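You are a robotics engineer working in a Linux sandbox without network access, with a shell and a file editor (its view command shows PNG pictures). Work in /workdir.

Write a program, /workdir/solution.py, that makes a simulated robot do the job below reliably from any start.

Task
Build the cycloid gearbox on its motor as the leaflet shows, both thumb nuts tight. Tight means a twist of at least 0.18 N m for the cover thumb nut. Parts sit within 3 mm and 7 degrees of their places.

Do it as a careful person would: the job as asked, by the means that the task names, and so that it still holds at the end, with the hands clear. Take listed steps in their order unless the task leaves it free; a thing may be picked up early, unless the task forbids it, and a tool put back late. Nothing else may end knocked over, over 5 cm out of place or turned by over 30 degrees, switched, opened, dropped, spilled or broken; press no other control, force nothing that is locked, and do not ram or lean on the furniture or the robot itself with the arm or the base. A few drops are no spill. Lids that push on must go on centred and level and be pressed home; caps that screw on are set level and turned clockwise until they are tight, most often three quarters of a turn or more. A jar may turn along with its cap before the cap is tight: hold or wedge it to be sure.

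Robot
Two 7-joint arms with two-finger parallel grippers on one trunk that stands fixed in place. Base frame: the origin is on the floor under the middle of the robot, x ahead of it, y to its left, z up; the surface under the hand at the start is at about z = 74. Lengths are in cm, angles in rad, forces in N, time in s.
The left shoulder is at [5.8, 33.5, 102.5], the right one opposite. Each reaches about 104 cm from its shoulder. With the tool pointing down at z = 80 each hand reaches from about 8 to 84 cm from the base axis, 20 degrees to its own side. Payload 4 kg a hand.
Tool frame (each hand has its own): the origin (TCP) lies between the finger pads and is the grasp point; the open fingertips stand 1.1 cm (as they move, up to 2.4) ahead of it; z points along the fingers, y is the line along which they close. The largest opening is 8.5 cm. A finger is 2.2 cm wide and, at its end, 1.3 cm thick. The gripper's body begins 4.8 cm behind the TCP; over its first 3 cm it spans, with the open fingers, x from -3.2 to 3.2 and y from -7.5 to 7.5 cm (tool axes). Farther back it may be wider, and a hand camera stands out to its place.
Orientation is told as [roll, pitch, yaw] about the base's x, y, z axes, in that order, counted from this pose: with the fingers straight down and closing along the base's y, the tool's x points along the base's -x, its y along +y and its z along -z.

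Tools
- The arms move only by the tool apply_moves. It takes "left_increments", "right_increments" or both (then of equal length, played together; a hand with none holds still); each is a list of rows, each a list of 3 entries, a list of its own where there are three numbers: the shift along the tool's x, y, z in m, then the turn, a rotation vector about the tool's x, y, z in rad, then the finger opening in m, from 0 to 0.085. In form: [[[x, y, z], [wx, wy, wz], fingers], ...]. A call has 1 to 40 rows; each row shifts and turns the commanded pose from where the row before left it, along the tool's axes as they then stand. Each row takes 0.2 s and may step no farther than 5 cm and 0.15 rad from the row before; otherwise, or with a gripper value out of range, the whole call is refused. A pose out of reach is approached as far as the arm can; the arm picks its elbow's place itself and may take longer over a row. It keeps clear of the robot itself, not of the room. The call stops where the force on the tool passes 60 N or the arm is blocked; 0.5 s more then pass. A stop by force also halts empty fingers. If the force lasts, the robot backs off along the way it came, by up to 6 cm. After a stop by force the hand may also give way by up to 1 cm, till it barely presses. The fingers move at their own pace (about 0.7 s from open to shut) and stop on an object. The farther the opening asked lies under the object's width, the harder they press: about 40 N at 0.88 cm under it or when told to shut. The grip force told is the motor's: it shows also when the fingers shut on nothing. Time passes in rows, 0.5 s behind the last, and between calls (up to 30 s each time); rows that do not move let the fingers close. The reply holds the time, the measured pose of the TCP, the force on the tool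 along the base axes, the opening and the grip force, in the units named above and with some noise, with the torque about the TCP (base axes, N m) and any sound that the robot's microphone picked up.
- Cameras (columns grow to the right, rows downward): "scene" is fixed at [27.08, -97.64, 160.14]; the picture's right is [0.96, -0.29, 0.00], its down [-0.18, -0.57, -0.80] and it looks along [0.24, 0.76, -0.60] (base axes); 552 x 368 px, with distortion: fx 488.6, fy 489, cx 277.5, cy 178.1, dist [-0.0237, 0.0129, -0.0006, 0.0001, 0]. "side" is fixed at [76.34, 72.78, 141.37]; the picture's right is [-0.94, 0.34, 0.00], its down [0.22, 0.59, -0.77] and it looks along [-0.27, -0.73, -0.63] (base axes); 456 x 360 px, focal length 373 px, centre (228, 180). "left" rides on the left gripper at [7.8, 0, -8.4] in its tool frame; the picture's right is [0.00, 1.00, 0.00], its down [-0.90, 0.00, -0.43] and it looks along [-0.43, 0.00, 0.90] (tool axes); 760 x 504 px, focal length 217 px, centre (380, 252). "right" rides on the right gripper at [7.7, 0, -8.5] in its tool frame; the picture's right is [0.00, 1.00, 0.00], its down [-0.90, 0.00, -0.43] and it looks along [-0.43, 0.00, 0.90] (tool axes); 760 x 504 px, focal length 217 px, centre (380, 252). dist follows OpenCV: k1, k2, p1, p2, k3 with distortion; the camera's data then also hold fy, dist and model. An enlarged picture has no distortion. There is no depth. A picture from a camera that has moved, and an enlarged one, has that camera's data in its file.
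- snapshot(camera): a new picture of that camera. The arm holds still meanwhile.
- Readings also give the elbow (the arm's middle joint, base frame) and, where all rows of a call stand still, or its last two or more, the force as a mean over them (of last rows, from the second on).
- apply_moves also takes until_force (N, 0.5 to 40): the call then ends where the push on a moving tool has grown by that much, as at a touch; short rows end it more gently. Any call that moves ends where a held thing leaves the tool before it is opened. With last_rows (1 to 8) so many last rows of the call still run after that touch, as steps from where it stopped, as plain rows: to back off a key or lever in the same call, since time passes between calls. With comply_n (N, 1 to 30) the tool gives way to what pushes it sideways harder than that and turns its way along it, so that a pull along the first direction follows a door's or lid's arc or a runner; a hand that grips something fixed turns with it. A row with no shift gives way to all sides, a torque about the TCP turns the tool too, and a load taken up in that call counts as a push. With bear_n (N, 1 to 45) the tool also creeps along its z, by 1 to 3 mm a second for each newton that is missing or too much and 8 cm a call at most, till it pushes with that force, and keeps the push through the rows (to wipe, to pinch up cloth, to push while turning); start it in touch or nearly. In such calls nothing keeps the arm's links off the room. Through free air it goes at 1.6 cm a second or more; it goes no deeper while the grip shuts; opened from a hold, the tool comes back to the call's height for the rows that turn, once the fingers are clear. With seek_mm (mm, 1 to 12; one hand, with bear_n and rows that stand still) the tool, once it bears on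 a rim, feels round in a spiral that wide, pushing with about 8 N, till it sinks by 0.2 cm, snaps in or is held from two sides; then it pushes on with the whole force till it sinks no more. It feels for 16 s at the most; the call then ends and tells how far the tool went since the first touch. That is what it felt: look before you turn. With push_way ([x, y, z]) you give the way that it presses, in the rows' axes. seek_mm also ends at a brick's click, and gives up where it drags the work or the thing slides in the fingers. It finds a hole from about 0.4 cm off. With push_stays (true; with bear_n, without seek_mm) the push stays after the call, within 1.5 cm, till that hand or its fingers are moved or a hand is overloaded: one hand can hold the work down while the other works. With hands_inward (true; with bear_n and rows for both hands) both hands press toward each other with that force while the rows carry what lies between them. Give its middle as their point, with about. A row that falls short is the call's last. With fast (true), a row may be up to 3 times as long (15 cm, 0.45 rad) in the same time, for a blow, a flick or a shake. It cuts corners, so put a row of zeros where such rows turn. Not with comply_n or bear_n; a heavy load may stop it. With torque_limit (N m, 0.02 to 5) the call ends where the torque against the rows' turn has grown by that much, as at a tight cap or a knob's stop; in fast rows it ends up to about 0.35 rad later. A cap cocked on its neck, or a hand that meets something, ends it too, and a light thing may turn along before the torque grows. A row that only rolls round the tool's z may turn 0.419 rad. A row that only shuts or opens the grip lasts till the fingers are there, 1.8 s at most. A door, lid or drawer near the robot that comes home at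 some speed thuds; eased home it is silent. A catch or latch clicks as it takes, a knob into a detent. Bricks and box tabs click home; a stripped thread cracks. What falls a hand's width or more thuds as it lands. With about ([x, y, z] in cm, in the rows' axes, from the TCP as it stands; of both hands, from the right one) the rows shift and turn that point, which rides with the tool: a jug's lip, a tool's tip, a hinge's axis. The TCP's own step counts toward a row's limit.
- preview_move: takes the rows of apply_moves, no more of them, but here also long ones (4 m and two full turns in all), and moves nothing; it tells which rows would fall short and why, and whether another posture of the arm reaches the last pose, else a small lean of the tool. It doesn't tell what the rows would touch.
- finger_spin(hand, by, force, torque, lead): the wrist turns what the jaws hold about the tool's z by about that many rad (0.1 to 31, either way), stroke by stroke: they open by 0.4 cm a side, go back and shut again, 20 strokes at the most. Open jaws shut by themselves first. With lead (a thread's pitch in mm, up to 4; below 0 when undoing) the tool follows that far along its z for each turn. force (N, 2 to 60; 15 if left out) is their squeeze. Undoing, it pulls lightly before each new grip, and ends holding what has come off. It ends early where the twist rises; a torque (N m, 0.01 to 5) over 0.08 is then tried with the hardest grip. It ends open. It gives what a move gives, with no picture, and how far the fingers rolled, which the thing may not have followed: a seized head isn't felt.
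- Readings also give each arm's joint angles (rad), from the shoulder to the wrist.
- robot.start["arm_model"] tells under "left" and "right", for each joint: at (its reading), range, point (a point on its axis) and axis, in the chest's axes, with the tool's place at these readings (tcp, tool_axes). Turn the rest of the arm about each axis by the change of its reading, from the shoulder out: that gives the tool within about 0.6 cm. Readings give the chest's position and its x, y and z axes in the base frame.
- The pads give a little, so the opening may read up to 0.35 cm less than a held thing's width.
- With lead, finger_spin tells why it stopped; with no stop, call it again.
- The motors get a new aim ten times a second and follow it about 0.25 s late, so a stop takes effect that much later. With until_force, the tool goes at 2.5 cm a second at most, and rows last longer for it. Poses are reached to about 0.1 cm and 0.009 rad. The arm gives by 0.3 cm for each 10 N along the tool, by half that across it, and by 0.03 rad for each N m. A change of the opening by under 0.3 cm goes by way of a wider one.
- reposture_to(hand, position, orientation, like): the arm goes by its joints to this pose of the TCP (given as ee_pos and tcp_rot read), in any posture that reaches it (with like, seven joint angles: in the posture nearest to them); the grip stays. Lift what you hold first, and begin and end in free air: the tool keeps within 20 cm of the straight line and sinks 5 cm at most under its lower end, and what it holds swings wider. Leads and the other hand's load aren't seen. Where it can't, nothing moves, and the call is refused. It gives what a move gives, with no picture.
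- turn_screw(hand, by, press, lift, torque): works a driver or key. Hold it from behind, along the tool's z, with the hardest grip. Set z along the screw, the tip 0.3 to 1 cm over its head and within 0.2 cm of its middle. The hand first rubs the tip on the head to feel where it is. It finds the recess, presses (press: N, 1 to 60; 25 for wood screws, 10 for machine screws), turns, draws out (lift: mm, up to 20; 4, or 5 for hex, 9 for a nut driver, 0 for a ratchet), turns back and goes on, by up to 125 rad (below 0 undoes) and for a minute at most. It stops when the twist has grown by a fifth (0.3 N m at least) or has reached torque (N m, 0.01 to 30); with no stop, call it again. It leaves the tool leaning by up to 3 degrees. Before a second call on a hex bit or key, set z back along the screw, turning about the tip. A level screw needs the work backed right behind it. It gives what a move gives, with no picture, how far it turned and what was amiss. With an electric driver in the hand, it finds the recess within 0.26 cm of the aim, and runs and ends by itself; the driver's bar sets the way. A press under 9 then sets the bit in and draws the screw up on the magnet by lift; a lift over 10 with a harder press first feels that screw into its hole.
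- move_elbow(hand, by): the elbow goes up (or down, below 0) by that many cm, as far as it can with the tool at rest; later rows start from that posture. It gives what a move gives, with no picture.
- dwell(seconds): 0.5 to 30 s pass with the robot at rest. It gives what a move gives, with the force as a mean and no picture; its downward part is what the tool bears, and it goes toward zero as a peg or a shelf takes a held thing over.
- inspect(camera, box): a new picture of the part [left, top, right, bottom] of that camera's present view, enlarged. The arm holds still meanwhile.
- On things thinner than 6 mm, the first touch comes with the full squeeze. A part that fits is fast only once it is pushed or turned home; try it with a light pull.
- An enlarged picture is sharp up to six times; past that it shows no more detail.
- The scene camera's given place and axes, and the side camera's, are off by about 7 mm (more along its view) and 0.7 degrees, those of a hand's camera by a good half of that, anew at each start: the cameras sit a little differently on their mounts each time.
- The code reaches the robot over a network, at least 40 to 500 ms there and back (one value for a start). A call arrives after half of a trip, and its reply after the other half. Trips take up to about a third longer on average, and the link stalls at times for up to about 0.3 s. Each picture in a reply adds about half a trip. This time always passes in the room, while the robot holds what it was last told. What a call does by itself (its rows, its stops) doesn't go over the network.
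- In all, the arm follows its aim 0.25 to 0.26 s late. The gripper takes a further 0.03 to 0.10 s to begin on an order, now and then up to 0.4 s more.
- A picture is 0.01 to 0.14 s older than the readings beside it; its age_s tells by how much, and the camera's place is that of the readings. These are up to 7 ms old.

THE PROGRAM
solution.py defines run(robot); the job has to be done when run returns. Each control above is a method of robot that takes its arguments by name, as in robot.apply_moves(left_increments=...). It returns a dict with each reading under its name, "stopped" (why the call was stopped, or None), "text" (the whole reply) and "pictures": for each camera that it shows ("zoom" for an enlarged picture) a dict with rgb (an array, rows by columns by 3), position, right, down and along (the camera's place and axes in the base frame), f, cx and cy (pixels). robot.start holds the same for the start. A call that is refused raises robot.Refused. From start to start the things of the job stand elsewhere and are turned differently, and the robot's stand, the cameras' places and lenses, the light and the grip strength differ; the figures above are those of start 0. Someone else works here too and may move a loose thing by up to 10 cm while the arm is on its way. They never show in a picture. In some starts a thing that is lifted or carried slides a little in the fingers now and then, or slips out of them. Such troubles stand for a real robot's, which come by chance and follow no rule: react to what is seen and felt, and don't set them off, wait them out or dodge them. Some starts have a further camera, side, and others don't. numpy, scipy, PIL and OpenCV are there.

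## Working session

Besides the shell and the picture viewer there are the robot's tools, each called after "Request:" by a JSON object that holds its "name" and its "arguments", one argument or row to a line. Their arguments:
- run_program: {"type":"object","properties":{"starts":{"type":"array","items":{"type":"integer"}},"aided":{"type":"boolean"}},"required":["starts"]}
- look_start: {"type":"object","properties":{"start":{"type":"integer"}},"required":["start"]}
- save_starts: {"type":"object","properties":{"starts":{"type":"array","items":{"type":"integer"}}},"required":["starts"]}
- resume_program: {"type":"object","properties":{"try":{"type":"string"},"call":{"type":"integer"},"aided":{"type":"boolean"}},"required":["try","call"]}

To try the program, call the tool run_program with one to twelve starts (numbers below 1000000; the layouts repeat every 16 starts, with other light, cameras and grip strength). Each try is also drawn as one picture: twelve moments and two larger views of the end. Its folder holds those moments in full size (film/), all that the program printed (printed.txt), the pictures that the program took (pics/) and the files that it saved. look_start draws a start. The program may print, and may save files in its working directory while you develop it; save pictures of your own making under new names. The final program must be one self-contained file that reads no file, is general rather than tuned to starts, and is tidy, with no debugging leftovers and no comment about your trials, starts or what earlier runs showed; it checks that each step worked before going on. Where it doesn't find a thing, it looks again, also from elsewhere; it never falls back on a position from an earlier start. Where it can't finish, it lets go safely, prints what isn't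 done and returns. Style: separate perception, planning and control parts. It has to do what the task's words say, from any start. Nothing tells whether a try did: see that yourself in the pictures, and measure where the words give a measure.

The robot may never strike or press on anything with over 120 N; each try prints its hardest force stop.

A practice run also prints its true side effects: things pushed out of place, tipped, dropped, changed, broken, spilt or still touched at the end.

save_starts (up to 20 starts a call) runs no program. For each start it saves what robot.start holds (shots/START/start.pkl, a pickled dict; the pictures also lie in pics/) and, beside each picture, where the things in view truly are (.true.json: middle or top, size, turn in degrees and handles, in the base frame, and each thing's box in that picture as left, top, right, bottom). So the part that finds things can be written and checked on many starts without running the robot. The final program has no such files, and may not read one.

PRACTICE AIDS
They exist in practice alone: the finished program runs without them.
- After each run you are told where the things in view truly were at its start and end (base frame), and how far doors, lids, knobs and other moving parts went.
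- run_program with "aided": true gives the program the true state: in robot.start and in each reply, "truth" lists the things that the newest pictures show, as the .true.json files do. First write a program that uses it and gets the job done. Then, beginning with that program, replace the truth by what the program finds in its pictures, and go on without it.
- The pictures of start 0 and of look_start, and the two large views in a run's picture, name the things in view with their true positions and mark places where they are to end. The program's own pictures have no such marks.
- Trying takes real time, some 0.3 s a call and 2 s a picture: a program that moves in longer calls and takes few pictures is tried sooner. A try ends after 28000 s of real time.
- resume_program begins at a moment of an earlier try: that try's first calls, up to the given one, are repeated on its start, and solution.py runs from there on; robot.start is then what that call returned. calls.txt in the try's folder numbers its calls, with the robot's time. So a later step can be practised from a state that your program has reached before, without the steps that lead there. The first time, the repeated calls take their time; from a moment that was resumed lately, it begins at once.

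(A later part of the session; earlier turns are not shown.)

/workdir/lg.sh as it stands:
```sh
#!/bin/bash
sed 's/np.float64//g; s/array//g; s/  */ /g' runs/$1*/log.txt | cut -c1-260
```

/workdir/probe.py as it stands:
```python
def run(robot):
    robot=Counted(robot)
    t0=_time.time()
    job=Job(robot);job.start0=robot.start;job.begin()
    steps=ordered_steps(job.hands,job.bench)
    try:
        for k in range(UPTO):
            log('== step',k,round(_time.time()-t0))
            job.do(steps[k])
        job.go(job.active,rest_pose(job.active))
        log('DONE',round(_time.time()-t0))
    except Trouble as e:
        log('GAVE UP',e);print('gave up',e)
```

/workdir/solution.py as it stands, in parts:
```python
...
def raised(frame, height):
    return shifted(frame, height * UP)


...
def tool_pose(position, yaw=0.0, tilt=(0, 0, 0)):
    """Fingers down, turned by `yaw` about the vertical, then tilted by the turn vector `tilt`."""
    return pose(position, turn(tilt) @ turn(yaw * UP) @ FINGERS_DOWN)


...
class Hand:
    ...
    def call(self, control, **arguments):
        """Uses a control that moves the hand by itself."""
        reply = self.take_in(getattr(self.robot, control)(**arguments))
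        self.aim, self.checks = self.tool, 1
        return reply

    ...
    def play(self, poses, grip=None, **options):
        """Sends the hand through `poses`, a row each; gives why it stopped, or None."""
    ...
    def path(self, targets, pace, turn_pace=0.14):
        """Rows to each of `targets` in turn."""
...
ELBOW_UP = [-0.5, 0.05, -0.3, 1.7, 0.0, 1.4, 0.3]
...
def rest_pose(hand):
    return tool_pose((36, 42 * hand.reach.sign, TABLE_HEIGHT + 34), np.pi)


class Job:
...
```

```bash
cd /workdir; ./lg.sh 024 | cut -c1-220 | tail -48; tail -32 runs/024_start0/replies.txt | cut -c1-250 | grep -v -E "left_|elbow|chest"
```

```text
[49] == step 0 135
[49] plan right [71.708 -3.352 76.821] ((-2.617993877991494), ([ 0.05 , -0.087, 0. ])) [66. 9.]
[50] moved [ 0.032 0.132 -0.091] 0.003
[51] examine 23 yellow cam 0.76 [71.007 -3.388 73.932] -15.4
[51] plan right [70.946 -3.424 76.753] ((-2.617993877991494), ([ 0.05 , -0.087, 0. ])) [66. 9.]
[52] moved [ 0.024 0.094 -0.023] 0.003
[54] grip 2.21 39.6 [ 0. -0.3 0.3] [ 0.014 0.004 -0.073]
[55] moved [-0.156 -0.026 0.037] 0.004
[56] moved [-0.063 0.033 -0.03 ] 0.007
[57] down True [0.031 0.047 0. ] [-0.4 0.2 1. ]
[59] moved [-0.053 0.073 0.06 ] 0.008
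[59] plan left [66.031 9.047 76.655] ((-2.967059728390361), ([ 0., -0., 0.])) None
[60] moved [0.1 0.16 0.03] 0.005
[61] moved [-0.201 -0.077 -0.435] 0.005
[62] moved [-0.011 -0.037 0.045] 0.004
[63] examine 24 yellow cam 0.74 [66.069 9.141 73.92 ] -0.9
[63] plan left [66.069 9.141 76.644] ((-2.967059728390361), ([ 0., -0., 0.])) None
[64] moved [-0.039 -0.021 0.076] 0.004
[67] grip 2.18 39.9 [-0.2 1.4 0.2] [-0.049 0.039 0.066]
[68] moved [0.061 0.219 0.036] 0.007
[69] moved [0.025 0.133 0.26 ] 0.004
[70] truth [('yellow', [58.4, -6.1, 85.6], -91.0, 0)]
[70] hold 25 0.73 [-0.032 0.01 0. -0. 0. -0.018] 2.18 middle -0.005 abs [0.015 0.037 2.79 ]
[70] local [-0.021 -0.012 0. ] 0.86
[71] moved [-0.011 0.053 0.17 ] 0.002
[72] tap [0. 0.] [-0.045 0.007 -0.02 ] False [-0.5 0.3 4.4] [-0.002 0.002 0.001]
[74] moved [-0.052 0.111 0.11 ] 0.003
[75] moved [-0.124 0.136 -0.08 ] 0.003
[76] truth [('yellow', [58.4, -6.2, 80.8], -92.0, 0)]
[76] fitted 26 yellow cam 0.69 [ 0.244 -0.02 -0. ] -1.4
[76] == step 1 206
[76] plan right [56.36 6.834 76.187] ((-1.9697287272507435), ([ 0., -0., 0.])) None
[77] moved [-0.19 0.13 0.23] 0.004
[78] moved [0.22 0.036 0.183] 0.001
[79] truth [('yellow', [58.4, -6.2, 80.8], -92.0, 0)]
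[79] examine 27 orange disc 0.78 [55.542 7.626 73.932] -22.0
[79] plan right [55.681 7.569 76.119] ((-1.954681351641922), ([ 0., -0., 0.])) None
[80] moved [0.109 0.011 0.031] 0.002
[83] grip 5.66 39.6 [-0.1 -0.2 0. ] [ 0.059 -0.069 -0.019]
[84] moved [ 0.029 -0.069 -0.129] 0.002
[85] STOP stopped in row 11 (right hand): the held thing left the tool; the commanded pose is now the measured one 4.23 [58.36 -6.32 89.03]
[85] SOUND 0.0, 102.47]
chest axes: [[1.0, 0.0, -0.0003], [0.0, 1.0, 0.0], [0.0003, 0.0, 1.0]]
heard: thud
stopped in row 11 (right hand): the held thing left the tool; the commanded pose is now the measured one
[85] TROUBLE the right hand was stopped: stopped in row 11 (right hand): the held thing left the tool; the commanded pose is now the measured one [58.36 -6.32 89.03] 4.23
[86] truth [('yellow', [58.4, -6.2, 80.8], -92.0, 0)]
[86] GAVE UP the right hand was stopped: stopped in row 11 (right hand): the held thing left the tool; the commanded pose is now the measured one
right_mean force: [0.06, -0.03, 0.38]
right_wrist_torque: [-0.03, -0.01, -0.01]
right_opening: 5.66
right_grip_force: 39.6
right_joint angles: [0.449, 1.101, -0.613, 0.984, 0.581, 1.206, 0.201]
right joints allow a turn about the tool's z of: [3.84, -2.967]
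[85] apply_moves {'right_increments': 14}
clock: 213.1
right_ee_pos: [58.36, -6.32, 89.03]
right_tcp_rot: [-0.002, -0.002, -1.791]
right_contact_force: [0.6, -1.0, -3.3]
right_wrist_torque: [0.09, 0.08, -0.02]
right_opening: 4.23
right_grip_force: 0.0
right_joint angles: [0.148, 0.899, -0.712, 1.164, 0.564, 1.271, 0.524]
right joints allow a turn about the tool's z of: [4.363, -2.793]
heard: thud
stopped in row 11 (right hand): the held thing left the tool; the commanded pose is now the measured one
```

View /workdir/runs/024_start0/film.png

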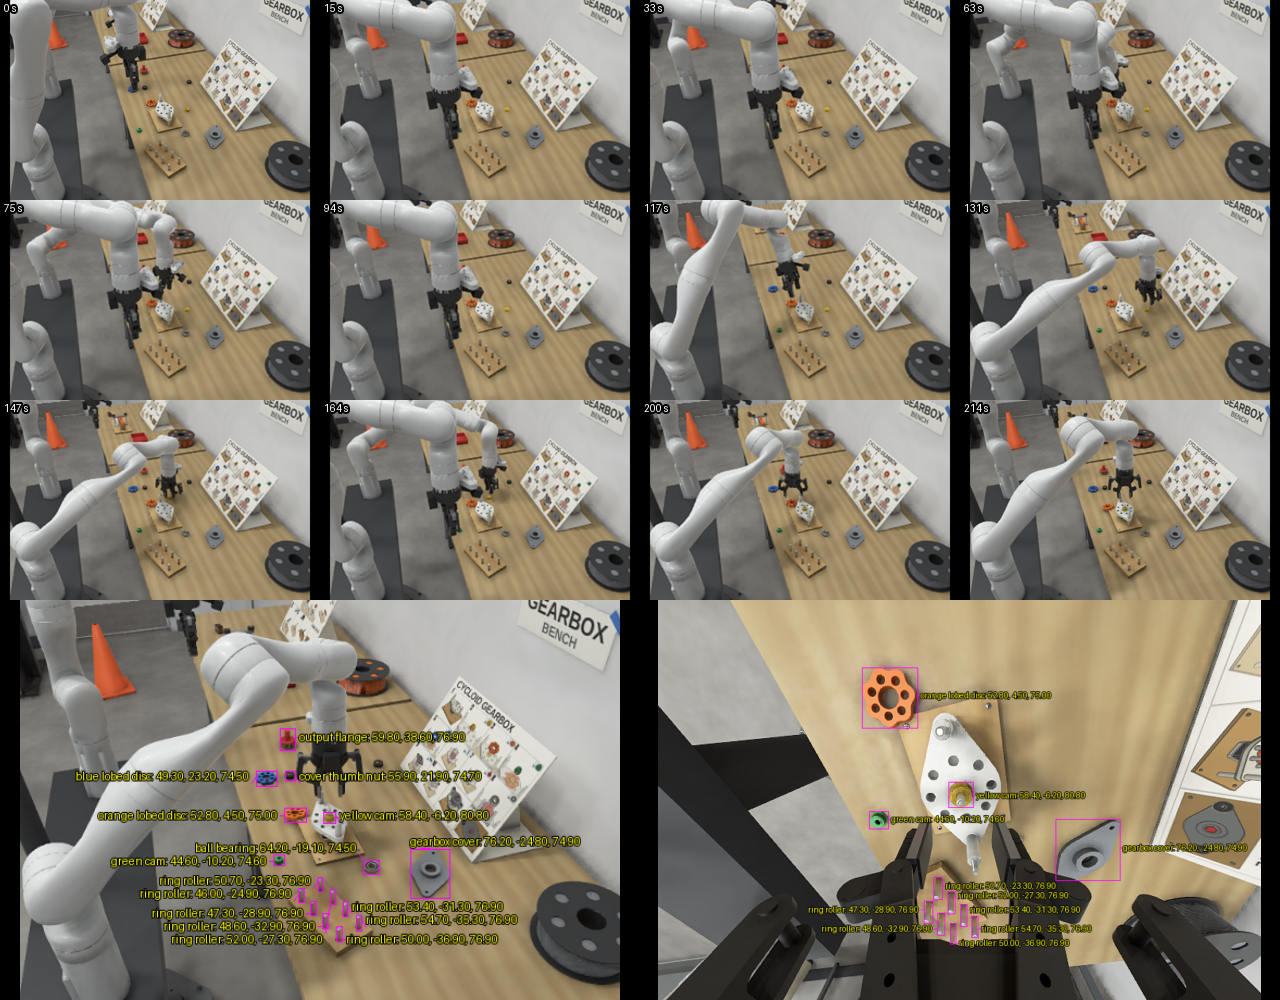

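```bash
cd /workdir; cat > probe_lat.py <<'E'
def run(robot):
    job=Job(robot);h=job.hands[0]
    h.call("reposture_to", hand=h.side, position=rest_pose(h)[:3, 3].tolist(), orientation=[0.0, 0.0, np.pi], like=ELBOW_UP)
    T=tool_pose((63,-5,95),-2.0);out=[]
    def mv(*t,pace=4.5,still=3,**k):
        h.play(h.path(t,pace)+still*[t[-1]],**k);return (h.tool-h.aim)[:3,3]
    mv(T);rng=np.random.default_rng(0)
    for k in range(14):
        F=tool_pose((45+25*rng.random(),rng.uniform(-35,15),97),-2+rng.uniform(-1,1))
        mv(F);e=[mv(raised(T,4),raised(T,4),T),mv(raised(T,-1),pace=.7)]
        e+=[mv(raised(T,z),pace=.12,still=0,until_force=3) for z in(-1.5,-1.2,-1.7,-1.3)]
        print(np.array(e).T.round(2)[:2].ravel(),np.array(e)[:,2].round(2)[:3])
E
(cat src/[a-h]_*.py dbg.py probe_lat.py) > solution.py
```

```text
(no output)
```

Request:
{"name": "run_program", "arguments": {
  "starts": [0]
}}

```text
start 0: the program ran to its end; ended at 205 s after 100 calls; force stops 0; side effects: none; picture: runs/025_start0/film.png
truly, at the start (base frame, cm): yellow cam middle [71.2, -3.4, 74.6], turned -17.0 degrees; orange lobed disc middle [55.8, 7.6, 74.5], turned -151.0 degrees; green cam middle [44.6, -10.2, 74.6], turned -2.0 degrees; blue lobed disc middle [49.3, 23.2, 74.5], turned -172.0 degrees; ring roller middle [46.0, -24.9, 76.9], turned -71.0 degrees; ring roller middle [47.3, -28.9, 76.9], turned -71.0 degrees; ring roller middle [48.6, -32.9, 76.9], turned -71.0 degrees; ring roller middle [50.0, -36.9, 76.9], turned -71.0 degrees; ring roller middle [50.7, -23.3, 76.9], turned -71.0 degrees; ring roller middle [52.0, -27.3, 76.9], turned -71.0 degrees; ring roller middle [53.4, -31.3, 76.9], turned -71.0 degrees; ring roller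 middle [54.7, -35.3, 76.9], turned -71.0 degrees; output flange middle [59.8, 38.6, 76.9], turned 89.0 degrees; ball bearing middle [64.2, -19.1, 74.5], turned -109.0 degrees; gearbox cover middle [76.2, -24.8, 74.9], turned 56.0 degrees; cover thumb nut middle [55.9, 21.9, 74.7], turned 172.0 degrees
truly, at the end (base frame, cm): yellow cam middle [71.2, -3.4, 74.6], turned -17.0 degrees; orange lobed disc middle [55.8, 7.6, 74.5], turned -151.0 degrees; green cam middle [44.6, -10.2, 74.6], turned -2.0 degrees; blue lobed disc middle [49.3, 23.2, 74.5], turned -172.0 degrees; ring roller middle [46.0, -24.9, 76.9], turned -71.0 degrees; ring roller middle [47.3, -28.9, 76.9], turned -71.0 degrees; ring roller middle [48.6, -32.9, 76.9], turned -71.0 degrees; ring roller middle [50.0, -36.9, 76.9], turned -71.0 degrees; ring roller middle [50.7, -23.3, 76.9], turned -71.0 degrees; ring roller middle [52.0, -27.3, 76.9], turned -71.0 degrees; ring roller middle [53.4, -31.3, 76.9], turned -71.0 degrees; ring roller middle [54.7, -35.3, 76.9], turned -71.0 degrees; output flange middle [59.8, 38.6, 76.9], turned 89.0 degrees; ball bearing middle [64.2, -19.1, 74.5], turned -109.0 degrees; gearbox cover middle [76.2, -24.8, 74.9], turned 56.0 degrees; cover thumb nut middle [55.9, 21.9, 74.7], turned 172.0 degrees
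[ 0.17  0.19  0.08  0.1   0.11  0.13 -0.11 -0.02 -0.04 -0.03  0.01  0.01] [0.24 0.18 0.09]
[ 0.19  0.19  0.14  0.11  0.06  0.1  -0.14 -0.07 -0.08 -0.07 -0.06  0.04] [0.06 0.11 0.17]
[ 0.01  0.09  0.11  0.08  0.08  0.1  -0.01 -0.09 -0.09  0.02 -0.05 -0.07] [0.04 0.04 0.03]
[ 2.36  2.44  2.44  2.47  2.44  2.42 -5.62 -5.62 -5.63 -5.61 -5.61 -5.61] [-1.47 -1.38 -1.32]
[1.68 1.72 1.77 1.71 1.71 1.63 2.12 2.13 2.18 2.14 2.18 2.2 ] [-2.22 -2.19 -2.21]
[1.72 1.71 1.78 1.77 1.77 1.74 2.29 2.25 2.14 2.15 2.09 2.13] [-2.11 -2.03 -2.12]
[1.68 1.68 1.74 1.7  1.74 1.75 2.05 2.1  2.18 2.21 2.21 2.18] [-2.15 -2.13 -2.14]
[1.77 1.81 1.75 1.76 1.81 1.73 2.15 2.19 2.2  2.17 2.2  2.19] [-1.99 -2.11 -2.09]
[1.83 1.82 1.8  1.72 1.77 1.82 2.14 2.16 2.13 2.15 2.2  2.16] [-2.28 -2.14 -2.14]
[-0.94 -0.97 -1.01 -0.88 -0.97 -0.98  0.56  0.55  0.5   0.46  0.49  0.47] [-3.51 -3.49 -3.45]
[-0.87 -0.86 -0.95 -0.94 -0.99 -0.99  0.45  0.48  0.46  0.43  0.47  0.45] [-3.49 -3.47 -3.46]
[-0.92 -0.95 -0.95 -0.99 -0.94 -0.97  0.55  0.55  0.52  0.51  0.53  0.5 ] [-3.42 -3.44 -3.5 ]
[-0.96 -0.97 -0.97 -0.98 -0.95 -0.96  0.38  0.4   0.43  0.42  0.51  0.51] [-3.39 -3.43 -3.49]
[-0.89 -0.98 -0.91 -1.02 -1.04 -0.95  0.47  0.5   0.41  0.52  0.45  0.39] [-3.54 -3.59 -3.49]
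```

```bash
cd /workdir; ls; ls runs | tail -5; wc -l src/*.py dbg.py probe.py; cat mk.sh lg.sh ed.py; cat src/a_geometry.py src/b_shapes.py
```

```text
benches.pkl
cal0.npy
cal1.npy
dbg.py
dev.py
e1.py
ed.py
fitdim.py
geo.py
lg.sh
lib0.py
mk.sh
mos.py
pics
probe.py
probe_lat.py
probe_map.py
probe_nut.py
probe_play.py
runs
shots
show.py
solution.py
src
start0
t1.py
t10.py
t11.py
t12.py
t13.py
t14.py
t15.py
t16.py
t17.py
t18.py
t19.py
t2.py
t20.py
t21.py
t22.py
t23.py
t24.py
t25.py
t26.py
t27.py
t28.py
t29.py
t3.py
t4.py
t5.py
t6.py
t7.py
t8.py
t9.py
v
021_start0
022_start0
023_start0
024_start0
025_start0
   94 src/a_geometry.py
  214 src/b_shapes.py
  314 src/c_vision.py
  182 src/d_survey.py
   87 src/e_reach.py
  270 src/f_plan.py
  152 src/g_control.py
  251 src/h_job.py
   52 dbg.py
   13 probe.py
 1629 total
#!/bin/bash
# mk.sh UPTO [checkpoint]
( cat src/[a-h]_*.py dbg.py; echo "UPTO=$1"; echo "RESUME='$2'"; cat probe.py ) > solution.py
#!/bin/bash
sed 's/np.float64//g; s/array//g; s/  */ /g' runs/$1*/log.txt | cut -c1-260
def sub(f,a,b,n=1):
    f='/workdir/src/'+f if '/' not in f else f
    s=open(f).read();assert a in s,(f,a);open(f,'w').write(s.replace(a,b,n))
def between(f,a,b,new):
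    f='/workdir/src/'+f if '/' not in f else f
    s=open(f).read();i=s.index(a);j=s.index(b,i+1) if b else len(s);open(f,'w').write(s[:i]+new+s[j:])
"""Builds the cycloid gearbox on its motor, in the order of the leaflet.

Lengths are in cm, angles in rad, forces in N. A pose is a 4 x 4 matrix in the base frame.
The file has five parts: geometry, perception, planning, control and the job itself.
"""
import collections
import functools
import itertools
import re

import cv2
import numpy as np
from scipy.optimize import least_squares
from scipy.spatial.transform import Rotation

# ======================================================================================
# Geometry
# ======================================================================================

TAU = 2 * np.pi
UP = np.array([0.0, 0.0, 1.0])
FINGERS_DOWN = np.diag([-1.0, 1.0, -1.0])


def pose(position=(0, 0, 0), rotation=np.eye(3)):
    matrix = np.eye(4)
    matrix[:3, :3] = rotation
    matrix[:3, 3] = position
    return matrix


def turn(vector):
    return Rotation.from_rotvec(vector).as_matrix()


def turn_vector(rotation):
    return Rotation.from_matrix(rotation).as_rotvec()


def upright(position, yaw=0.0):
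    return pose(position, turn(yaw * UP))


def shifted(frame, shift):
    return pose(frame[:3, 3] + shift, frame[:3, :3])


def raised(frame, height):
    return shifted(frame, height * UP)


def carry(frame, points):
    return np.asarray(points, float) @ frame[:3, :3].T + frame[:3, 3]


def inverse(frame):
    return np.linalg.inv(frame)


def yaw_of(frame):
    return np.arctan2(frame[1, 0] - frame[0, 1], frame[0, 0] + frame[1, 1])


def lean_of(frame):
    return np.arccos(np.clip(frame[2, 2], -1, 1))


def wrap(angle, period=TAU):
    return (angle + period / 2) % period - period / 2


def norm(vectors):
    return np.linalg.norm(vectors, axis=-1)


def unit(vectors):
    vectors = np.asarray(vectors, float)
    return vectors / np.maximum(norm(vectors), 1e-12)[..., None]


def distance(one, other):
    """How far two poses lie apart, seen from above."""
    return norm(one[:2, 3] - other[:2, 3])


def heading(angle):
    angle = np.asarray(angle, float)
    return np.stack([np.cos(angle), np.sin(angle), np.zeros_like(angle)], -1)


def ring(radius, count, phase=0.0):
    return radius * heading(phase + np.arange(count) * TAU / count)


# ======================================================================================
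# The kit: sizes and shapes. A part's frame lies under its middle, z up.
# ======================================================================================

TABLE_HEIGHT = 74.0
ECCENTRICITY = 0.2
LOBE_PITCH = TAU / 7
ROLLER_RING = 3.3
PIN_RING = 1.84
POST_OFFSET = 6.4
PLATE_HEIGHT = 6.2
POST_TOP = 3.75
STUD_TOP = 5.35
SHAFT_TOP = 3.0
ROLLER_LENGTH = 4.6
RACK_FLOOR = 0.6
RACK_SLOTS = np.array([[x, y, RACK_FLOOR] for x in (-6.3, -2.1, 2.1, 6.3) for y in (-2.5, 2.5)])


def finger_tip(opening):
    """How far the fingertips stand ahead of the TCP."""
    return np.sqrt(5.7 ** 2 - (opening / 2 - 0.55) ** 2) - 3.3


class Shape:
    """The edges by which a thing is recognised, and the cylinders of it that hide edges."""

    def __init__(self, middle):
        self.middle = np.array([0, 0, middle], float)
        self.loops, self.shafts, self.solids = [], [], []

    def loop(self, points, outward, slopes=(0, 90), polar=0, skyline=False):
        """A level edge between two faces that slope toward `outward` by `slopes` degrees.

        `polar` is 1 where the outward side is the brighter one, -1 where it is the darker.
        A `skyline` edge counts only where it stands against the background."""
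        faces = [np.sin(a) * outward + np.cos(a) * UP for a in np.radians(slopes)]
        self.loops.append((points, outward, faces, polar, skyline))
        return self

    def rim(self, radius, height, slopes=(0, 90), polar=0, at=(0, 0), count=None, skyline=False):
        outward = ring(1.0, count or int(np.clip(40 * radius, 16, 64)))
        return self.loop(radius * outward + [at[0], at[1], height], outward, slopes, polar, skyline)

    def hole(self, radius, height, polar=1, at=(0, 0), count=None):
        return self.rim(radius, height, (0, -90), polar, at, count)

    def contour(self, points, height, slopes=(0, 90), polar=0):
        """A closed edge through `points`, which run anticlockwise."""
        along = unit(np.roll(points, -1, 0) - np.roll(points, 1, 0))
        return self.loop(points + height * UP, np.cross(along, UP), slopes, polar)

    def solid(self, radius, low, high, at=(0, 0)):
        self.solids.append((np.array(at[:2], float), radius, low, high))
        return self

    def shaft(self, radius, low, high, at=(0, 0), count=10):
        """A cylinder that is recognised by its two sides."""
        self.shafts.append((np.array([at[0], at[1], 0.0]), radius, np.linspace(low, high, count)))
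        return self

    def hides(self, points, eye):
        hidden = np.zeros(len(points), bool)
        rays = eye - points
        for at, radius, low, high in self.solids:
            rise = np.where(np.abs(rays[:, 2]) < 1e-6, 1e-6, rays[:, 2])
            ends = np.sort(np.clip((np.array([low + 0.02, high - 0.02]) - points[:, 2:]) / rise[:, None], 0, 1))
            start, run = points[:, :2] - at, rays[:, :2]
            nearest = np.clip(-np.sum(start * run, 1) / np.maximum(np.sum(run * run, 1), 1e-9), *ends.T)
            hidden |= (ends[:, 1] > ends[:, 0]) & (norm(start + nearest[:, None] * run) < radius - 0.02)
        return hidden

    def edges_from(self, eye):
        """Points, tangents, outward sides, polarities and edge numbers that face `eye`."""
        found = []
        for points, outward, faces, polar, skyline in self.loops:
            facing = np.sum(np.array(faces) * unit(eye - points), -1)
            seen = (facing.max(0) > 0.08) & ((facing.min(0) < 0.05) | (not skyline))
            found.append((points[seen], np.cross(UP, outward[seen]), outward[seen], np.full(seen.sum(), polar)))
        for at, radius, heights in self.shafts:
            offset = (eye - at)[:2]
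            half = np.arccos(min(1.0, radius / max(norm(offset), 1e-6)))
            outward = np.repeat(heading(np.arctan2(offset[1], offset[0]) + np.array([-half, half])), len(heights), 0)
            points = at + radius * outward + np.tile(heights, 2)[:, None] * UP
            found.append((points, np.tile(UP, (len(points), 1)), outward, np.zeros(len(points), int)))
        groups = np.concatenate([np.full(len(item[0]), k) for k, item in enumerate(found)])
        columns = [np.concatenate(column) for column in zip(*found)] + [groups]
        seen = ~self.hides(columns[0], eye)
        return [column[seen] for column in columns]


def cam_shape(bore):
    """The flat of the bore, and the black mark beside it, lie toward +x."""
    shape = Shape(1.2).solid(1.1, 0, 1.1)
    shape.rim(0.985, 1.2, (0, 45)).rim(1.1, 1.06, (45, 90)).rim(1.33, 0.1, (0, 90))
    arc = heading(np.linspace(0.9, TAU - 0.9, 20))
    shape.loop(0.47 * arc + [bore, 0, 1.2], arc, (0, -90), 0)
    mark = np.array([1.06 * bore + 0.54, 0, 1.21])
    for outward, half, across, count in ((0, 0.09, 0.2, 12), (np.pi, 0.09, 0.2, 12),
                                         (np.pi / 2, 0.24, 0.04, 4), (-np.pi / 2, 0.24, 0.04, 4)):
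        line = np.linspace(-across, across, count)[:, None] * heading(outward + np.pi / 2)
        shape.loop(mark + half * heading(outward) + line, np.tile(heading(outward), (count, 1)), (0, 0), 1)
    return shape


def disc_shape(lobe_at_hole):
    """One of the seven holes lies toward +x."""
    angles = np.arange(126) * TAU / 126
    sign = 1 if lobe_at_hole else -1
    path = ROLLER_RING * heading(angles) + sign * ECCENTRICITY * heading(8 * angles)
    along = unit(np.roll(path, -1, 0) - np.roll(path, 1, 0))
    shape = Shape(1.0).contour(path - 0.545 * np.cross(along, UP), 1.0).hole(1.13, 1.0, 0)
    for at in ring(PIN_RING, 7):
        shape.hole(0.45, 1.0, 0, at)
    return shape


def rhombus(end, side):
    """The outline of the housing's plate and of the cover: long along x."""
    slope = np.arccos((side - end) / POST_OFFSET)
    tip = np.array([POST_OFFSET, 0, 0])
    quarter = np.vstack([tip + end * heading(np.linspace(0, slope, 5)[:-1] + slope / 8),
                         np.linspace(tip + end * heading(slope), side * heading(slope), 14)[1:-1],
                         side * heading(np.linspace(slope, np.pi / 2, 8)[:-1])])
    half = np.vstack([quarter, quarter[::-1] * [-1, 1, 1]])
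    return np.vstack([half, -half])


def housing_shape(outline=False):
    """Its frame lies on the plate at the motor's shaft; x points along the posts, as the shaft's flat does."""
    shape = Shape(0.0).solid(0.45, 0, SHAFT_TOP)
    if outline:
        shape.contour(rhombus(1.2, 4.3), 0.0)
    for at in ring(ROLLER_RING, 8):
        shape.hole(0.53, 0.0, 1, at, 24)
    for side in (-1, 1):
        shape.solid(0.85, 0, POST_TOP, (side * POST_OFFSET, 0)).solid(0.35, 0, STUD_TOP, (side * POST_OFFSET, 0))
    return shape


def cover_shape():
    shape = Shape(0.7).solid(2.2, 0, 1.8).contour(rhombus(1.2, 4.3), 0.7).rim(2.2, 1.8).hole(1.28, 1.8, 0)
    for side in (-1, 1):
        shape.hole(0.34, 0.7, 0, (side * POST_OFFSET, 0), 24)
    return shape


def flange_shape():
    shape = Shape(2.45).solid(2.39, 2.0, 2.45).solid(0.83, 2.45, 5.65).shaft(0.84, 3.0, 5.5)
    shape.rim(2.39, 2.45).rim(2.39, 2.02, (90, 180)).rim(1.08, 2.65, (0, 90))
    return shape.rim(0.83, 5.66, (45, 90), count=64, skyline=True).rim(0.7, 5.8, (0, 45), count=64, skyline=True)


def flange_pins():
    """One of the seven pins lies toward +x; from above, only the tips of the nearest ones show."""
    shape = Shape(1.0).solid(2.45, 1.95, 2.5)
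    for at in ring(PIN_RING, 7):
        shape.shaft(0.2, 0.15, 1.9, at, 36).rim(0.19, 0.08, (90, 150), at=at, count=24).solid(0.19, 0.1, 2.0, at)
    return shape


def bearing_shape():
    return Shape(1.0).rim(1.75, 1.0).rim(1.48, 1.0, (0, 0), 1).rim(1.13, 1.0, (0, 0), -1).hole(0.87, 1.0, 0)


def nut_shape():
    return Shape(1.5).rim(1.36, 1.5).rim(0.47, 1.52, (0, 0), -1, count=32).hole(0.32, 1.48, 1, count=24)


def roller_top():
    return Shape(ROLLER_LENGTH).solid(0.5, 0.3, 4.3).rim(0.375, ROLLER_LENGTH, (0, 45), count=32)


def roller_foot():
    return Shape(0.0).solid(0.45, 0.12, 4.5).rim(0.45, 0.12, (90, 135), count=64)


class Kind:
    """A sort of part. `body` lists its cylinders as (x, radius, low, high); it looks the same after a
    turn by `period`. The fingers take it by its `width`, with their tips `tip` over its foot."""

    def __init__(self, name, colour, shape, body, period, width, tip):
        self.name, self.colour, self.shape, self.body = name, colour, shape, body
        self.period, self.width, self.tip = period, width, tip
        self.height = max(high for _, _, _, high in body)
        self.radius = max(abs(x) + radius for x, radius, _, _ in body)

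    def yaws(self, step):
        """Turns that cover all ways in which it can stand."""
        return np.linspace(0, self.period, max(1, int(round(self.period / step))), endpoint=False)


def rhombus_body(low, high):
    return [(x, 4.3 - 3.1 * abs(x) / POST_OFFSET, low, high) for x in np.linspace(-POST_OFFSET, POST_OFFSET, 7)]


CAM_BODY = [(0, 1.1, 0, 1.2), (0, 1.3, 0, 0.15)]
YELLOW_CAM = Kind("yellow cam", "yellow", cam_shape(-ECCENTRICITY), CAM_BODY, TAU, 2.2, 0.35)
GREEN_CAM = Kind("green cam", "green", cam_shape(ECCENTRICITY), CAM_BODY, TAU, 2.2, 0.35)
ORANGE_DISC = Kind("orange disc", "orange", disc_shape(True), [(0, 2.95, 0, 1)], LOBE_PITCH, 5.6, 0.25)
BLUE_DISC = Kind("blue disc", "blue", disc_shape(False), [(0, 2.95, 0, 1)], LOBE_PITCH, 5.6, 0.25)
ROLLER = Kind("roller", "grey", roller_top(), [(0, 0.5, 0, ROLLER_LENGTH)], 0, 1.0, 3.45)
FLANGE = Kind("flange", "red", flange_shape(), [(0, 2.4, 0, 2.45), (0, 0.85, 2.45, 5.8)], LOBE_PITCH, 1.66, 3.6)
BEARING = Kind("bearing", "grey", bearing_shape(), [(0, 1.75, 0, 1)], 0, 3.5, 0.3)
COVER = Kind("cover", "grey", cover_shape(), rhombus_body(0, 0.7) + [(0, 2.2, 0.7, 1.8)], np.pi, 4.35, 1.0)
NUT = Kind("thumb nut", "grey", nut_shape(), [(0, 1.4, 0, 1.5)], 0, 2.75, 0.3)
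HOUSING = Kind("housing", "grey", housing_shape(True), rhombus_body(-PLATE_HEIGHT, 0) + [(0, 0.4, 0, SHAFT_TOP)]
               + [(x, radius, 0, top) for x in (-POST_OFFSET, POST_OFFSET)
                  for radius, top in ((0.8, POST_TOP), (0.3, STUD_TOP))], np.pi, 0, 0)
FLANGE_PINS, ROLLER_FOOT = flange_pins(), roller_foot()
CAMS, DISCS = (YELLOW_CAM, GREEN_CAM), (ORANGE_DISC, BLUE_DISC)
KIT = [YELLOW_CAM, ORANGE_DISC, GREEN_CAM, BLUE_DISC] + 8 * [ROLLER] + [FLANGE, BEARING, COVER, NUT, NUT]
```

```bash
cd /workdir; cat src/c_vision.py
```

```text
# ======================================================================================
# Perception: pictures, and fitting the edges of a known shape to them
# ======================================================================================

class View:
    """A picture and its camera. `mount` is the camera's offset from its stated place."""

    def __init__(self, picture, mount=np.zeros(6), tool=None):
        self.rgb = picture["rgb"]
        self.focal = picture["f"]
        self.centre = np.array([picture["cx"], picture["cy"]]) - 0.5
        self.stated = stated_camera(picture)
        self.tool = tool
        self.remount(mount)
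        self._tones = None

    def remount(self, mount):
        self.camera = self.stated @ pose(mount[:3], turn(mount[3:]))
        self.eye = self.camera[:3, 3]
        return self

    def project(self, points):
        local = (np.asarray(points, float) - self.eye) @ self.camera[:3, :3]
        return self.centre + self.focal * local[..., :2] / np.maximum(local[..., 2:], 1e-3)

    def rays(self, pixels):
        flat = (np.asarray(pixels, float) - self.centre) / self.focal
        return np.concatenate([flat, np.ones_like(flat[..., :1])], -1) @ self.camera[:3, :3].T

    def on_level(self, pixels, height):
        rays = self.rays(pixels)
        return self.eye + rays * (height - self.eye[2]) / np.minimum(rays[..., 2:], -1e-3)

    def cm_per_pixel(self, point):
        return ((point - self.eye) @ self.camera[:3, 2]) / self.focal

    def shows(self, pixels, border=2):
        size = np.array(self.rgb.shape[1::-1])
        return np.all((pixels >= border) & (pixels < size - border), axis=-1)

    @property
    def tones(self):
        """Log brightness, red over green and blue over green; their steps ignore the light."""
        if self._tones is None:
            level = 0.15 * float(np.median(self.rgb)) + 5
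            logs = np.log(cv2.GaussianBlur(self.rgb.astype(np.float32), (0, 0), 0.8) + level)
            red, green, blue = cv2.split(logs)
            self._tones = cv2.merge([(red + green + blue) / 3, red - green, blue - green])
        return self._tones


def stated_camera(picture):
    u, _, v = np.linalg.svd(np.array([picture["right"], picture["down"], picture["along"]]).T)
    return pose(picture["position"], u @ v)


def sample(image, pixels):
    pixels = np.asarray(pixels, np.float32)
    return cv2.remap(image, pixels[..., 0], pixels[..., 1], cv2.INTER_LINEAR,
                     borderMode=cv2.BORDER_REPLICATE)


class Outline:
    """The edges of a shape that a view can show with the shape at a given pose."""

    def __init__(self, view, shape, frame, grip=None, screens=()):
        eye = carry(inverse(frame), view.eye)
        points, tangents, sides, polar, groups = shape.edges_from(eye)
        world = carry(frame, points)
        pixels = view.project(world)
        keep = view.shows(pixels, 4)
        if grip is not None:
            keep &= ~behind_fingers(view, world, grip)
        for screen, place in screens:
            back = inverse(place)
            keep &= ~screen.hides(carry(back, world), carry(back, view.eye))
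        along = unit(view.project(carry(frame, points + 0.01 * tangents)) - pixels)
        normals = np.stack([along[:, 1], -along[:, 0]], 1)
        outward = view.project(carry(frame, points + 0.01 * sides)) - pixels
        normals *= np.where(np.sum(outward * normals, 1) < 0, -1, 1)[:, None]
        self.view = view
        self.points, self.pixels, self.normals = points[keep], pixels[keep], normals[keep]
        self.polar, self.groups = polar[keep], groups[keep]

    def lock_on(self, reach):
        """Finds the picture's edge across each point, within `reach` pixels."""
        steps = np.arange(-np.ceil(reach) - 1, np.ceil(reach) + 1.01, 0.5)
        lines = self.pixels[:, None] + steps[None, :, None] * self.normals[:, None]
        slope = 2 * np.gradient(sample(self.view.tones, lines), axis=1)
        polar = self.polar[:, None]
        strength = np.where(polar == 0, norm(slope), np.maximum(slope[..., 0] * polar, 0))
        peak = np.zeros_like(strength, bool)
        peak[:, 1:-1] = (strength[:, 1:-1] >= strength[:, :-2]) & (strength[:, 1:-1] > strength[:, 2:])
        appeal = np.sqrt(strength) * peak * np.exp(-0.5 * (steps / reach) ** 2)
        best = np.clip(appeal.argmax(1), 1, len(steps) - 2)
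        rows = np.arange(len(best))
        before, top, after = (strength[rows, best + k] for k in (-1, 0, 1))
        fraction = np.clip(0.5 * (before - after) / np.minimum(before - 2 * top + after, -1e-6), -1, 1)
        self.found = self.pixels + (steps[best] + 0.5 * fraction)[:, None] * self.normals
        self.weights = np.clip((top * peak[rows, best] - 0.008) / 0.025, 0, 1)
        return self

    def misses(self, frame):
        return np.sum((self.view.project(carry(frame, self.points)) - self.found) * self.normals, 1)


def behind_fingers(view, points, grip):
    """Which points the fingers of the camera's own hand hide, at the opening `grip`."""
    back = inverse(view.tool)
    eye, local = carry(back, view.eye), carry(back, points)
    path = local[:, None] + np.linspace(0.005, 0.6, 60)[None, :, None] * (eye - local)[:, None]
    x, y, z = np.abs(path[..., 0]), np.abs(path[..., 1]) - grip / 2, path[..., 2] - finger_tip(grip)
    finger = (x < 1.2) & (y > -0.05) & (y < 1.45) & (z < 0.1) & (z > -3.7)
    knuckle = (x < 2.1) & (y > -0.3) & (y < 3.4) & (z <= -3.5)
    body = (x < 3.3) & (path[..., 2] < -4.6)
    return np.any(finger | knuckle | body, axis=1)


def search(view, shape, frames, radius, grain=0.05, grip=None, screens=()):
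    """Slides each of `frames` across the picture by up to `radius`; gives (score, pose), best first."""
    outlines = [(frame, Outline(view, shape, frame, grip, screens)) for frame in frames]
    outlines = [(frame, outline) for frame, outline in outlines if len(outline.points) >= 8]
    if not outlines:
        return []
    resolution = view.cm_per_pixel(carry(frames[0], shape.middle))
    pixels = np.vstack([outline.pixels for _, outline in outlines])
    low = np.maximum(pixels.min(0) - radius / resolution - 8, 0).astype(int)
    high = (pixels.max(0) + radius / resolution + 9).astype(int)
    scale = min(1.0, resolution / grain)
    tones = cv2.resize(view.tones[low[1]:high[1], low[0]:high[0]], None, fx=scale, fy=scale,
                       interpolation=cv2.INTER_AREA)
    down, across = np.gradient(cv2.GaussianBlur(tones, (0, 0), 0.8), axis=(0, 1))
    span = int(np.ceil(radius * scale / resolution))

    @functools.lru_cache(None)
    def layer(direction, polar):
        cos, sin = np.float32(heading(direction * TAU / 16)[:2])
        slope = cos * across + sin * down
        strength = (norm(slope) if polar == 0 else slope[..., 0] * polar) - 0.5 * norm(sin * across - cos * down)
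        return np.pad(strength / (np.abs(strength) + 0.04), span)

    results = []
    for frame, outline in outlines:
        spots = np.round((outline.pixels - low + 0.5) * scale - 0.5).astype(int)
        spots = np.clip(spots, 0, np.array(tones.shape[1::-1]) - 1)
        directions = np.round(np.arctan2(*outline.normals.T[::-1]) * 16 / TAU).astype(int) % 16
        total = np.zeros((2 * span + 1, 2 * span + 1), np.float32)
        for (u, v), direction, polar in zip(spots.tolist(), directions.tolist(), outline.polar.tolist()):
            total += layer(direction, polar)[v:v + 2 * span + 1, u:u + 2 * span + 1]
        v, u = np.unravel_index(total.argmax(), total.shape)
        anchor = carry(frame, shape.middle)
        pixel = view.project(anchor) + (np.array([u, v]) - span) / scale
        moved = shifted(frame, view.on_level(pixel, anchor[2]) - anchor)
        results.append((float(total[v, u]) / len(spots), moved))
    return sorted(results, key=lambda result: -result[0])


def refine(views, shape, frame, spread, reaches=(0.12, 0.06, 0.035), grip=None, screens=(), prior=None,
           axes=np.eye(3)):
    """Fits the pose to the edges in `views`; gives it and the share of edges that agree with it.

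    `spread` tells how far the pose may lie from `prior`: three shifts, then three turns, along `axes`."""
    prior = frame if prior is None else prior
    pivot = carry(prior, shape.middle)
    spread = np.maximum(spread, 1e-4)

    def placed(values):
        change = values * spread
        return pose(pivot + axes @ change[:3], turn(axes @ change[3:])) @ shifted(prior, -pivot)

    offsets = np.array([carry(frame, shape.middle) - pivot, turn_vector(frame[:3, :3] @ prior[:3, :3].T)])
    values = np.where(spread > 1e-4, (offsets @ axes).ravel() / spread, 0)
    outlines = []
    for reach in (*reaches, reaches[-1]):
        outlines = [Outline(view, shape, placed(values), grip, screens) for view in views]
        outlines = [outline.lock_on(max(1.5, reach / outline.view.cm_per_pixel(pivot)))
                    for outline in outlines if len(outline.points) >= 8]
        if not outlines:
            return frame, 0.0

        def costs(change):
            trial = values + change
            terms = [trial]
            for outline in outlines:
                width = max(0.6, 0.25 * reach / outline.view.cm_per_pixel(pivot))
                miss = outline.misses(placed(trial)) / width
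                terms.append(0.7 * outline.weights * np.sign(miss) * np.sqrt(np.log1p(miss ** 2)))
            return np.concatenate(terms)

        values = values + least_squares(costs, np.zeros(6), method="lm", max_nfev=80, xtol=1e-4, ftol=1e-4).x
    frame = placed(values)
    agree = [(np.abs(outline.misses(frame)) < max(1.0, 0.02 / outline.view.cm_per_pixel(pivot)))
             & (outline.weights > 0.3) for outline in outlines]
    return frame, float(np.mean(np.concatenate(agree)))


def calibrate(views, shape, frame):
    """Fits the camera's mount and the pose of a level shape to many views of it.

    Gives both, and the typical miss in pixels."""
    outlines = []
    for view in views:
        for _, start in search(view, shape, [frame], 2.0):
            fitted, agreement = refine([view], shape, start, (0.5, 0.5, 0.5, 0, 0, 0.04), (0.2, 0.1, 0.05))
            if agreement > 0.3:
                outlines.append(Outline(view, shape, fitted).lock_on(2.5))
    if len(outlines) < 5:
        return np.zeros(6), frame, np.inf

    def misses(values):
        for outline in outlines:
            outline.view.remount(values[:6])
        terms = [outline.weights * outline.misses(upright(values[6:9], values[9])) for outline in outlines]
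        return np.concatenate(terms + [values[:6] / np.repeat([1.0, 0.015], 3)])

    values = np.r_[np.zeros(6), frame[:3, 3], yaw_of(frame)]
    for width in (5.0, 0.7):
        values = least_squares(misses, values, loss="soft_l1", f_scale=width, x_scale="jac").x
    return values[:6], upright(values[6:9], values[9]), float(np.median(np.abs(misses(values))))


def edge_score(view, shape, frame, grip):
    """How well the picture shows the edges of a shape at just this pose."""
    outline = Outline(view, shape, frame, grip)
    if len(outline.points) < 8:
        return 0.0
    across, along = (norm(np.subtract(*sample(view.tones, [outline.pixels + step, outline.pixels - step])))
                     for step in (1.5 * outline.normals, 1.5 * outline.normals[:, ::-1] * [1, -1]))
    strength = across - 0.5 * along
    return float(np.mean(strength / (np.abs(strength) + 0.1)))


def fit_pins(view, frame, grip):
    """Turns the pose of the flange so that its pins lie where the picture shows them."""
    turns = FLANGE.yaws(0.01)
    scores = np.array([edge_score(view, FLANGE_PINS, frame @ upright((0, 0, 0), yaw), grip) for yaw in turns])
    scores += 0.6 * (np.roll(scores, 1) + np.roll(scores, -1))
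    return frame @ upright((0, 0, 0), wrap(turns[scores.argmax()], LOBE_PITCH))


def finger_middle(view, grip):
    """Where along the tool's y the picture shows the middle between the fingers."""
    across = np.arange(-190, 191) * 0.01
    points = [[(1.1, y, finger_tip(grip) - back) for y in across + np.sign(across) * (grip / 2 - 0.25)]
              for back in np.linspace(0.3, 2.0, 16)]
    brightness = sample(view.tones[..., 0], view.project(carry(view.tool, points)))
    edges = np.sqrt(np.median(np.abs(np.gradient(brightness, axis=1)), 0)) * (np.abs(across) > 0.045)
    edges -= edges.mean()
    return 0.005 * (np.convolve(edges, edges)[330:431].argmax() - 50)


def greyness(view, frame):
    """By how much the top of a roller at `frame` is greyer than the rest of the picture."""
    blue_over_red = view.tones[..., 2] - view.tones[..., 1]
    spots = view.project(carry(frame, ring(0.2, 8) + ROLLER_LENGTH * UP))
    return np.median(sample(blue_over_red, spots[None])) - np.median(blue_over_red[::4, ::4])


def fit_standing(view, kind, frame, radius, grip, screens=()):
    """The score and the pose of an upright part within `radius` of `frame`."""
    keyed = kind.period > 0 and kind is not FLANGE
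    turns = wrap(kind.yaws(0.1 / kind.radius), kind.period) if keyed else [0.0]
    frames = [frame @ upright((0, 0, 0), yaw) for yaw in turns]
    if kind is ROLLER and radius > 0.6:
        steps = np.arange(0.3 - radius, radius, 0.6)
        results = search(view, kind.shape, [shifted(frame, (x, y, 0)) for x in steps for y in steps], 0.4, grip=grip)
        results = (result for result in results if greyness(view, result[1]) > 0.12)
    else:
        results = iter(search(view, kind.shape, frames, radius, grip=grip, screens=screens))
    score, found = next(results, (0.0, frame))
    return score, refine([view], kind.shape, found, (0.3, 0.3, 0, 0, 0, 0.1 * keyed), grip=grip, screens=screens)[0]


def fit_roller_in_hand(view, frame, grip):
    """Finds each end of the roller along the pads; the foot is likelier where it hangs as it did."""
    across = np.cross(view.tool[:3, 1], frame[:3, 2])
    shifts = np.arange(-50, 51) * 0.02

    def end(shape, expected, doubt):
        scores = np.array([edge_score(view, shape, shifted(frame, shift * across), grip) for shift in shifts])
        best = (scores - doubt * (1 - np.exp(-((shifts - expected) / 0.12) ** 2))).argmax()
        near = np.maximum(scores - 0.7 * scores[best], 1e-6) * (np.abs(shifts - shifts[best]) < 0.05)
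        return scores[best], np.average(shifts, weights=near)

    score, top = end(ROLLER.shape, 0.0, 0.05)
    clarity, foot = end(ROLLER_FOOT, top, 0.22)
    foot = top + (foot - top) * np.clip((clarity - 0.15) / 0.15, 0, 1)
    swing = turn(np.cross(frame[:3, 2], across) * (top - foot) / ROLLER_LENGTH)
    return score, pose(frame[:3, 3] + foot * across, swing @ frame[:3, :3])


def fit_in_hand(view, kind, frame, grip):
    """The score and the pose of a part that sits between the fingers about at `frame`.

    It may have slid along the pads or turned; a tall part may also have swung about the line of closing."""
    axes = view.tool[:3, :3]
    if kind not in DISCS:
        off_middle = carry(inverse(view.tool), carry(frame, kind.tip * UP))[1] - finger_middle(view, grip)
        frame = shifted(frame, -off_middle * axes[:, 1])
    if kind is ROLLER:
        return fit_roller_in_hand(view, frame, grip)
    pivot, tall = carry(frame, kind.shape.middle), kind is FLANGE
    keyed = kind.period > 0 and not tall
    swings = np.arange(-3, 4) * 0.04 if tall else [0.0]
    spins = np.arange(-3, 4) * 0.08 / kind.radius if keyed else [0.0]
    frames = [pose(pivot + slide * axes[:, 0], turn(swing * axes[:, 1]) @ turn(spin * frame[:3, 2]))
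              @ shifted(frame, -pivot) for slide in np.arange(-2, 3) * 0.25 for swing in swings for spin in spins]
    score, found = (search(view, kind.shape, frames, 0.14, grip=grip) + [(0.0, frame)])[0]
    level = turn(np.cross(axes[:, 2], -frame[:3, 2])) @ axes
    spread = (0.3, 0.3, 0, 0, 0.1 * tall, 0.1 * keyed)
    found = refine([view], kind.shape, found, spread, grip=grip, prior=frame, axes=level)[0]
    return score, fit_pins(view, found, grip) if kind is FLANGE else found
```

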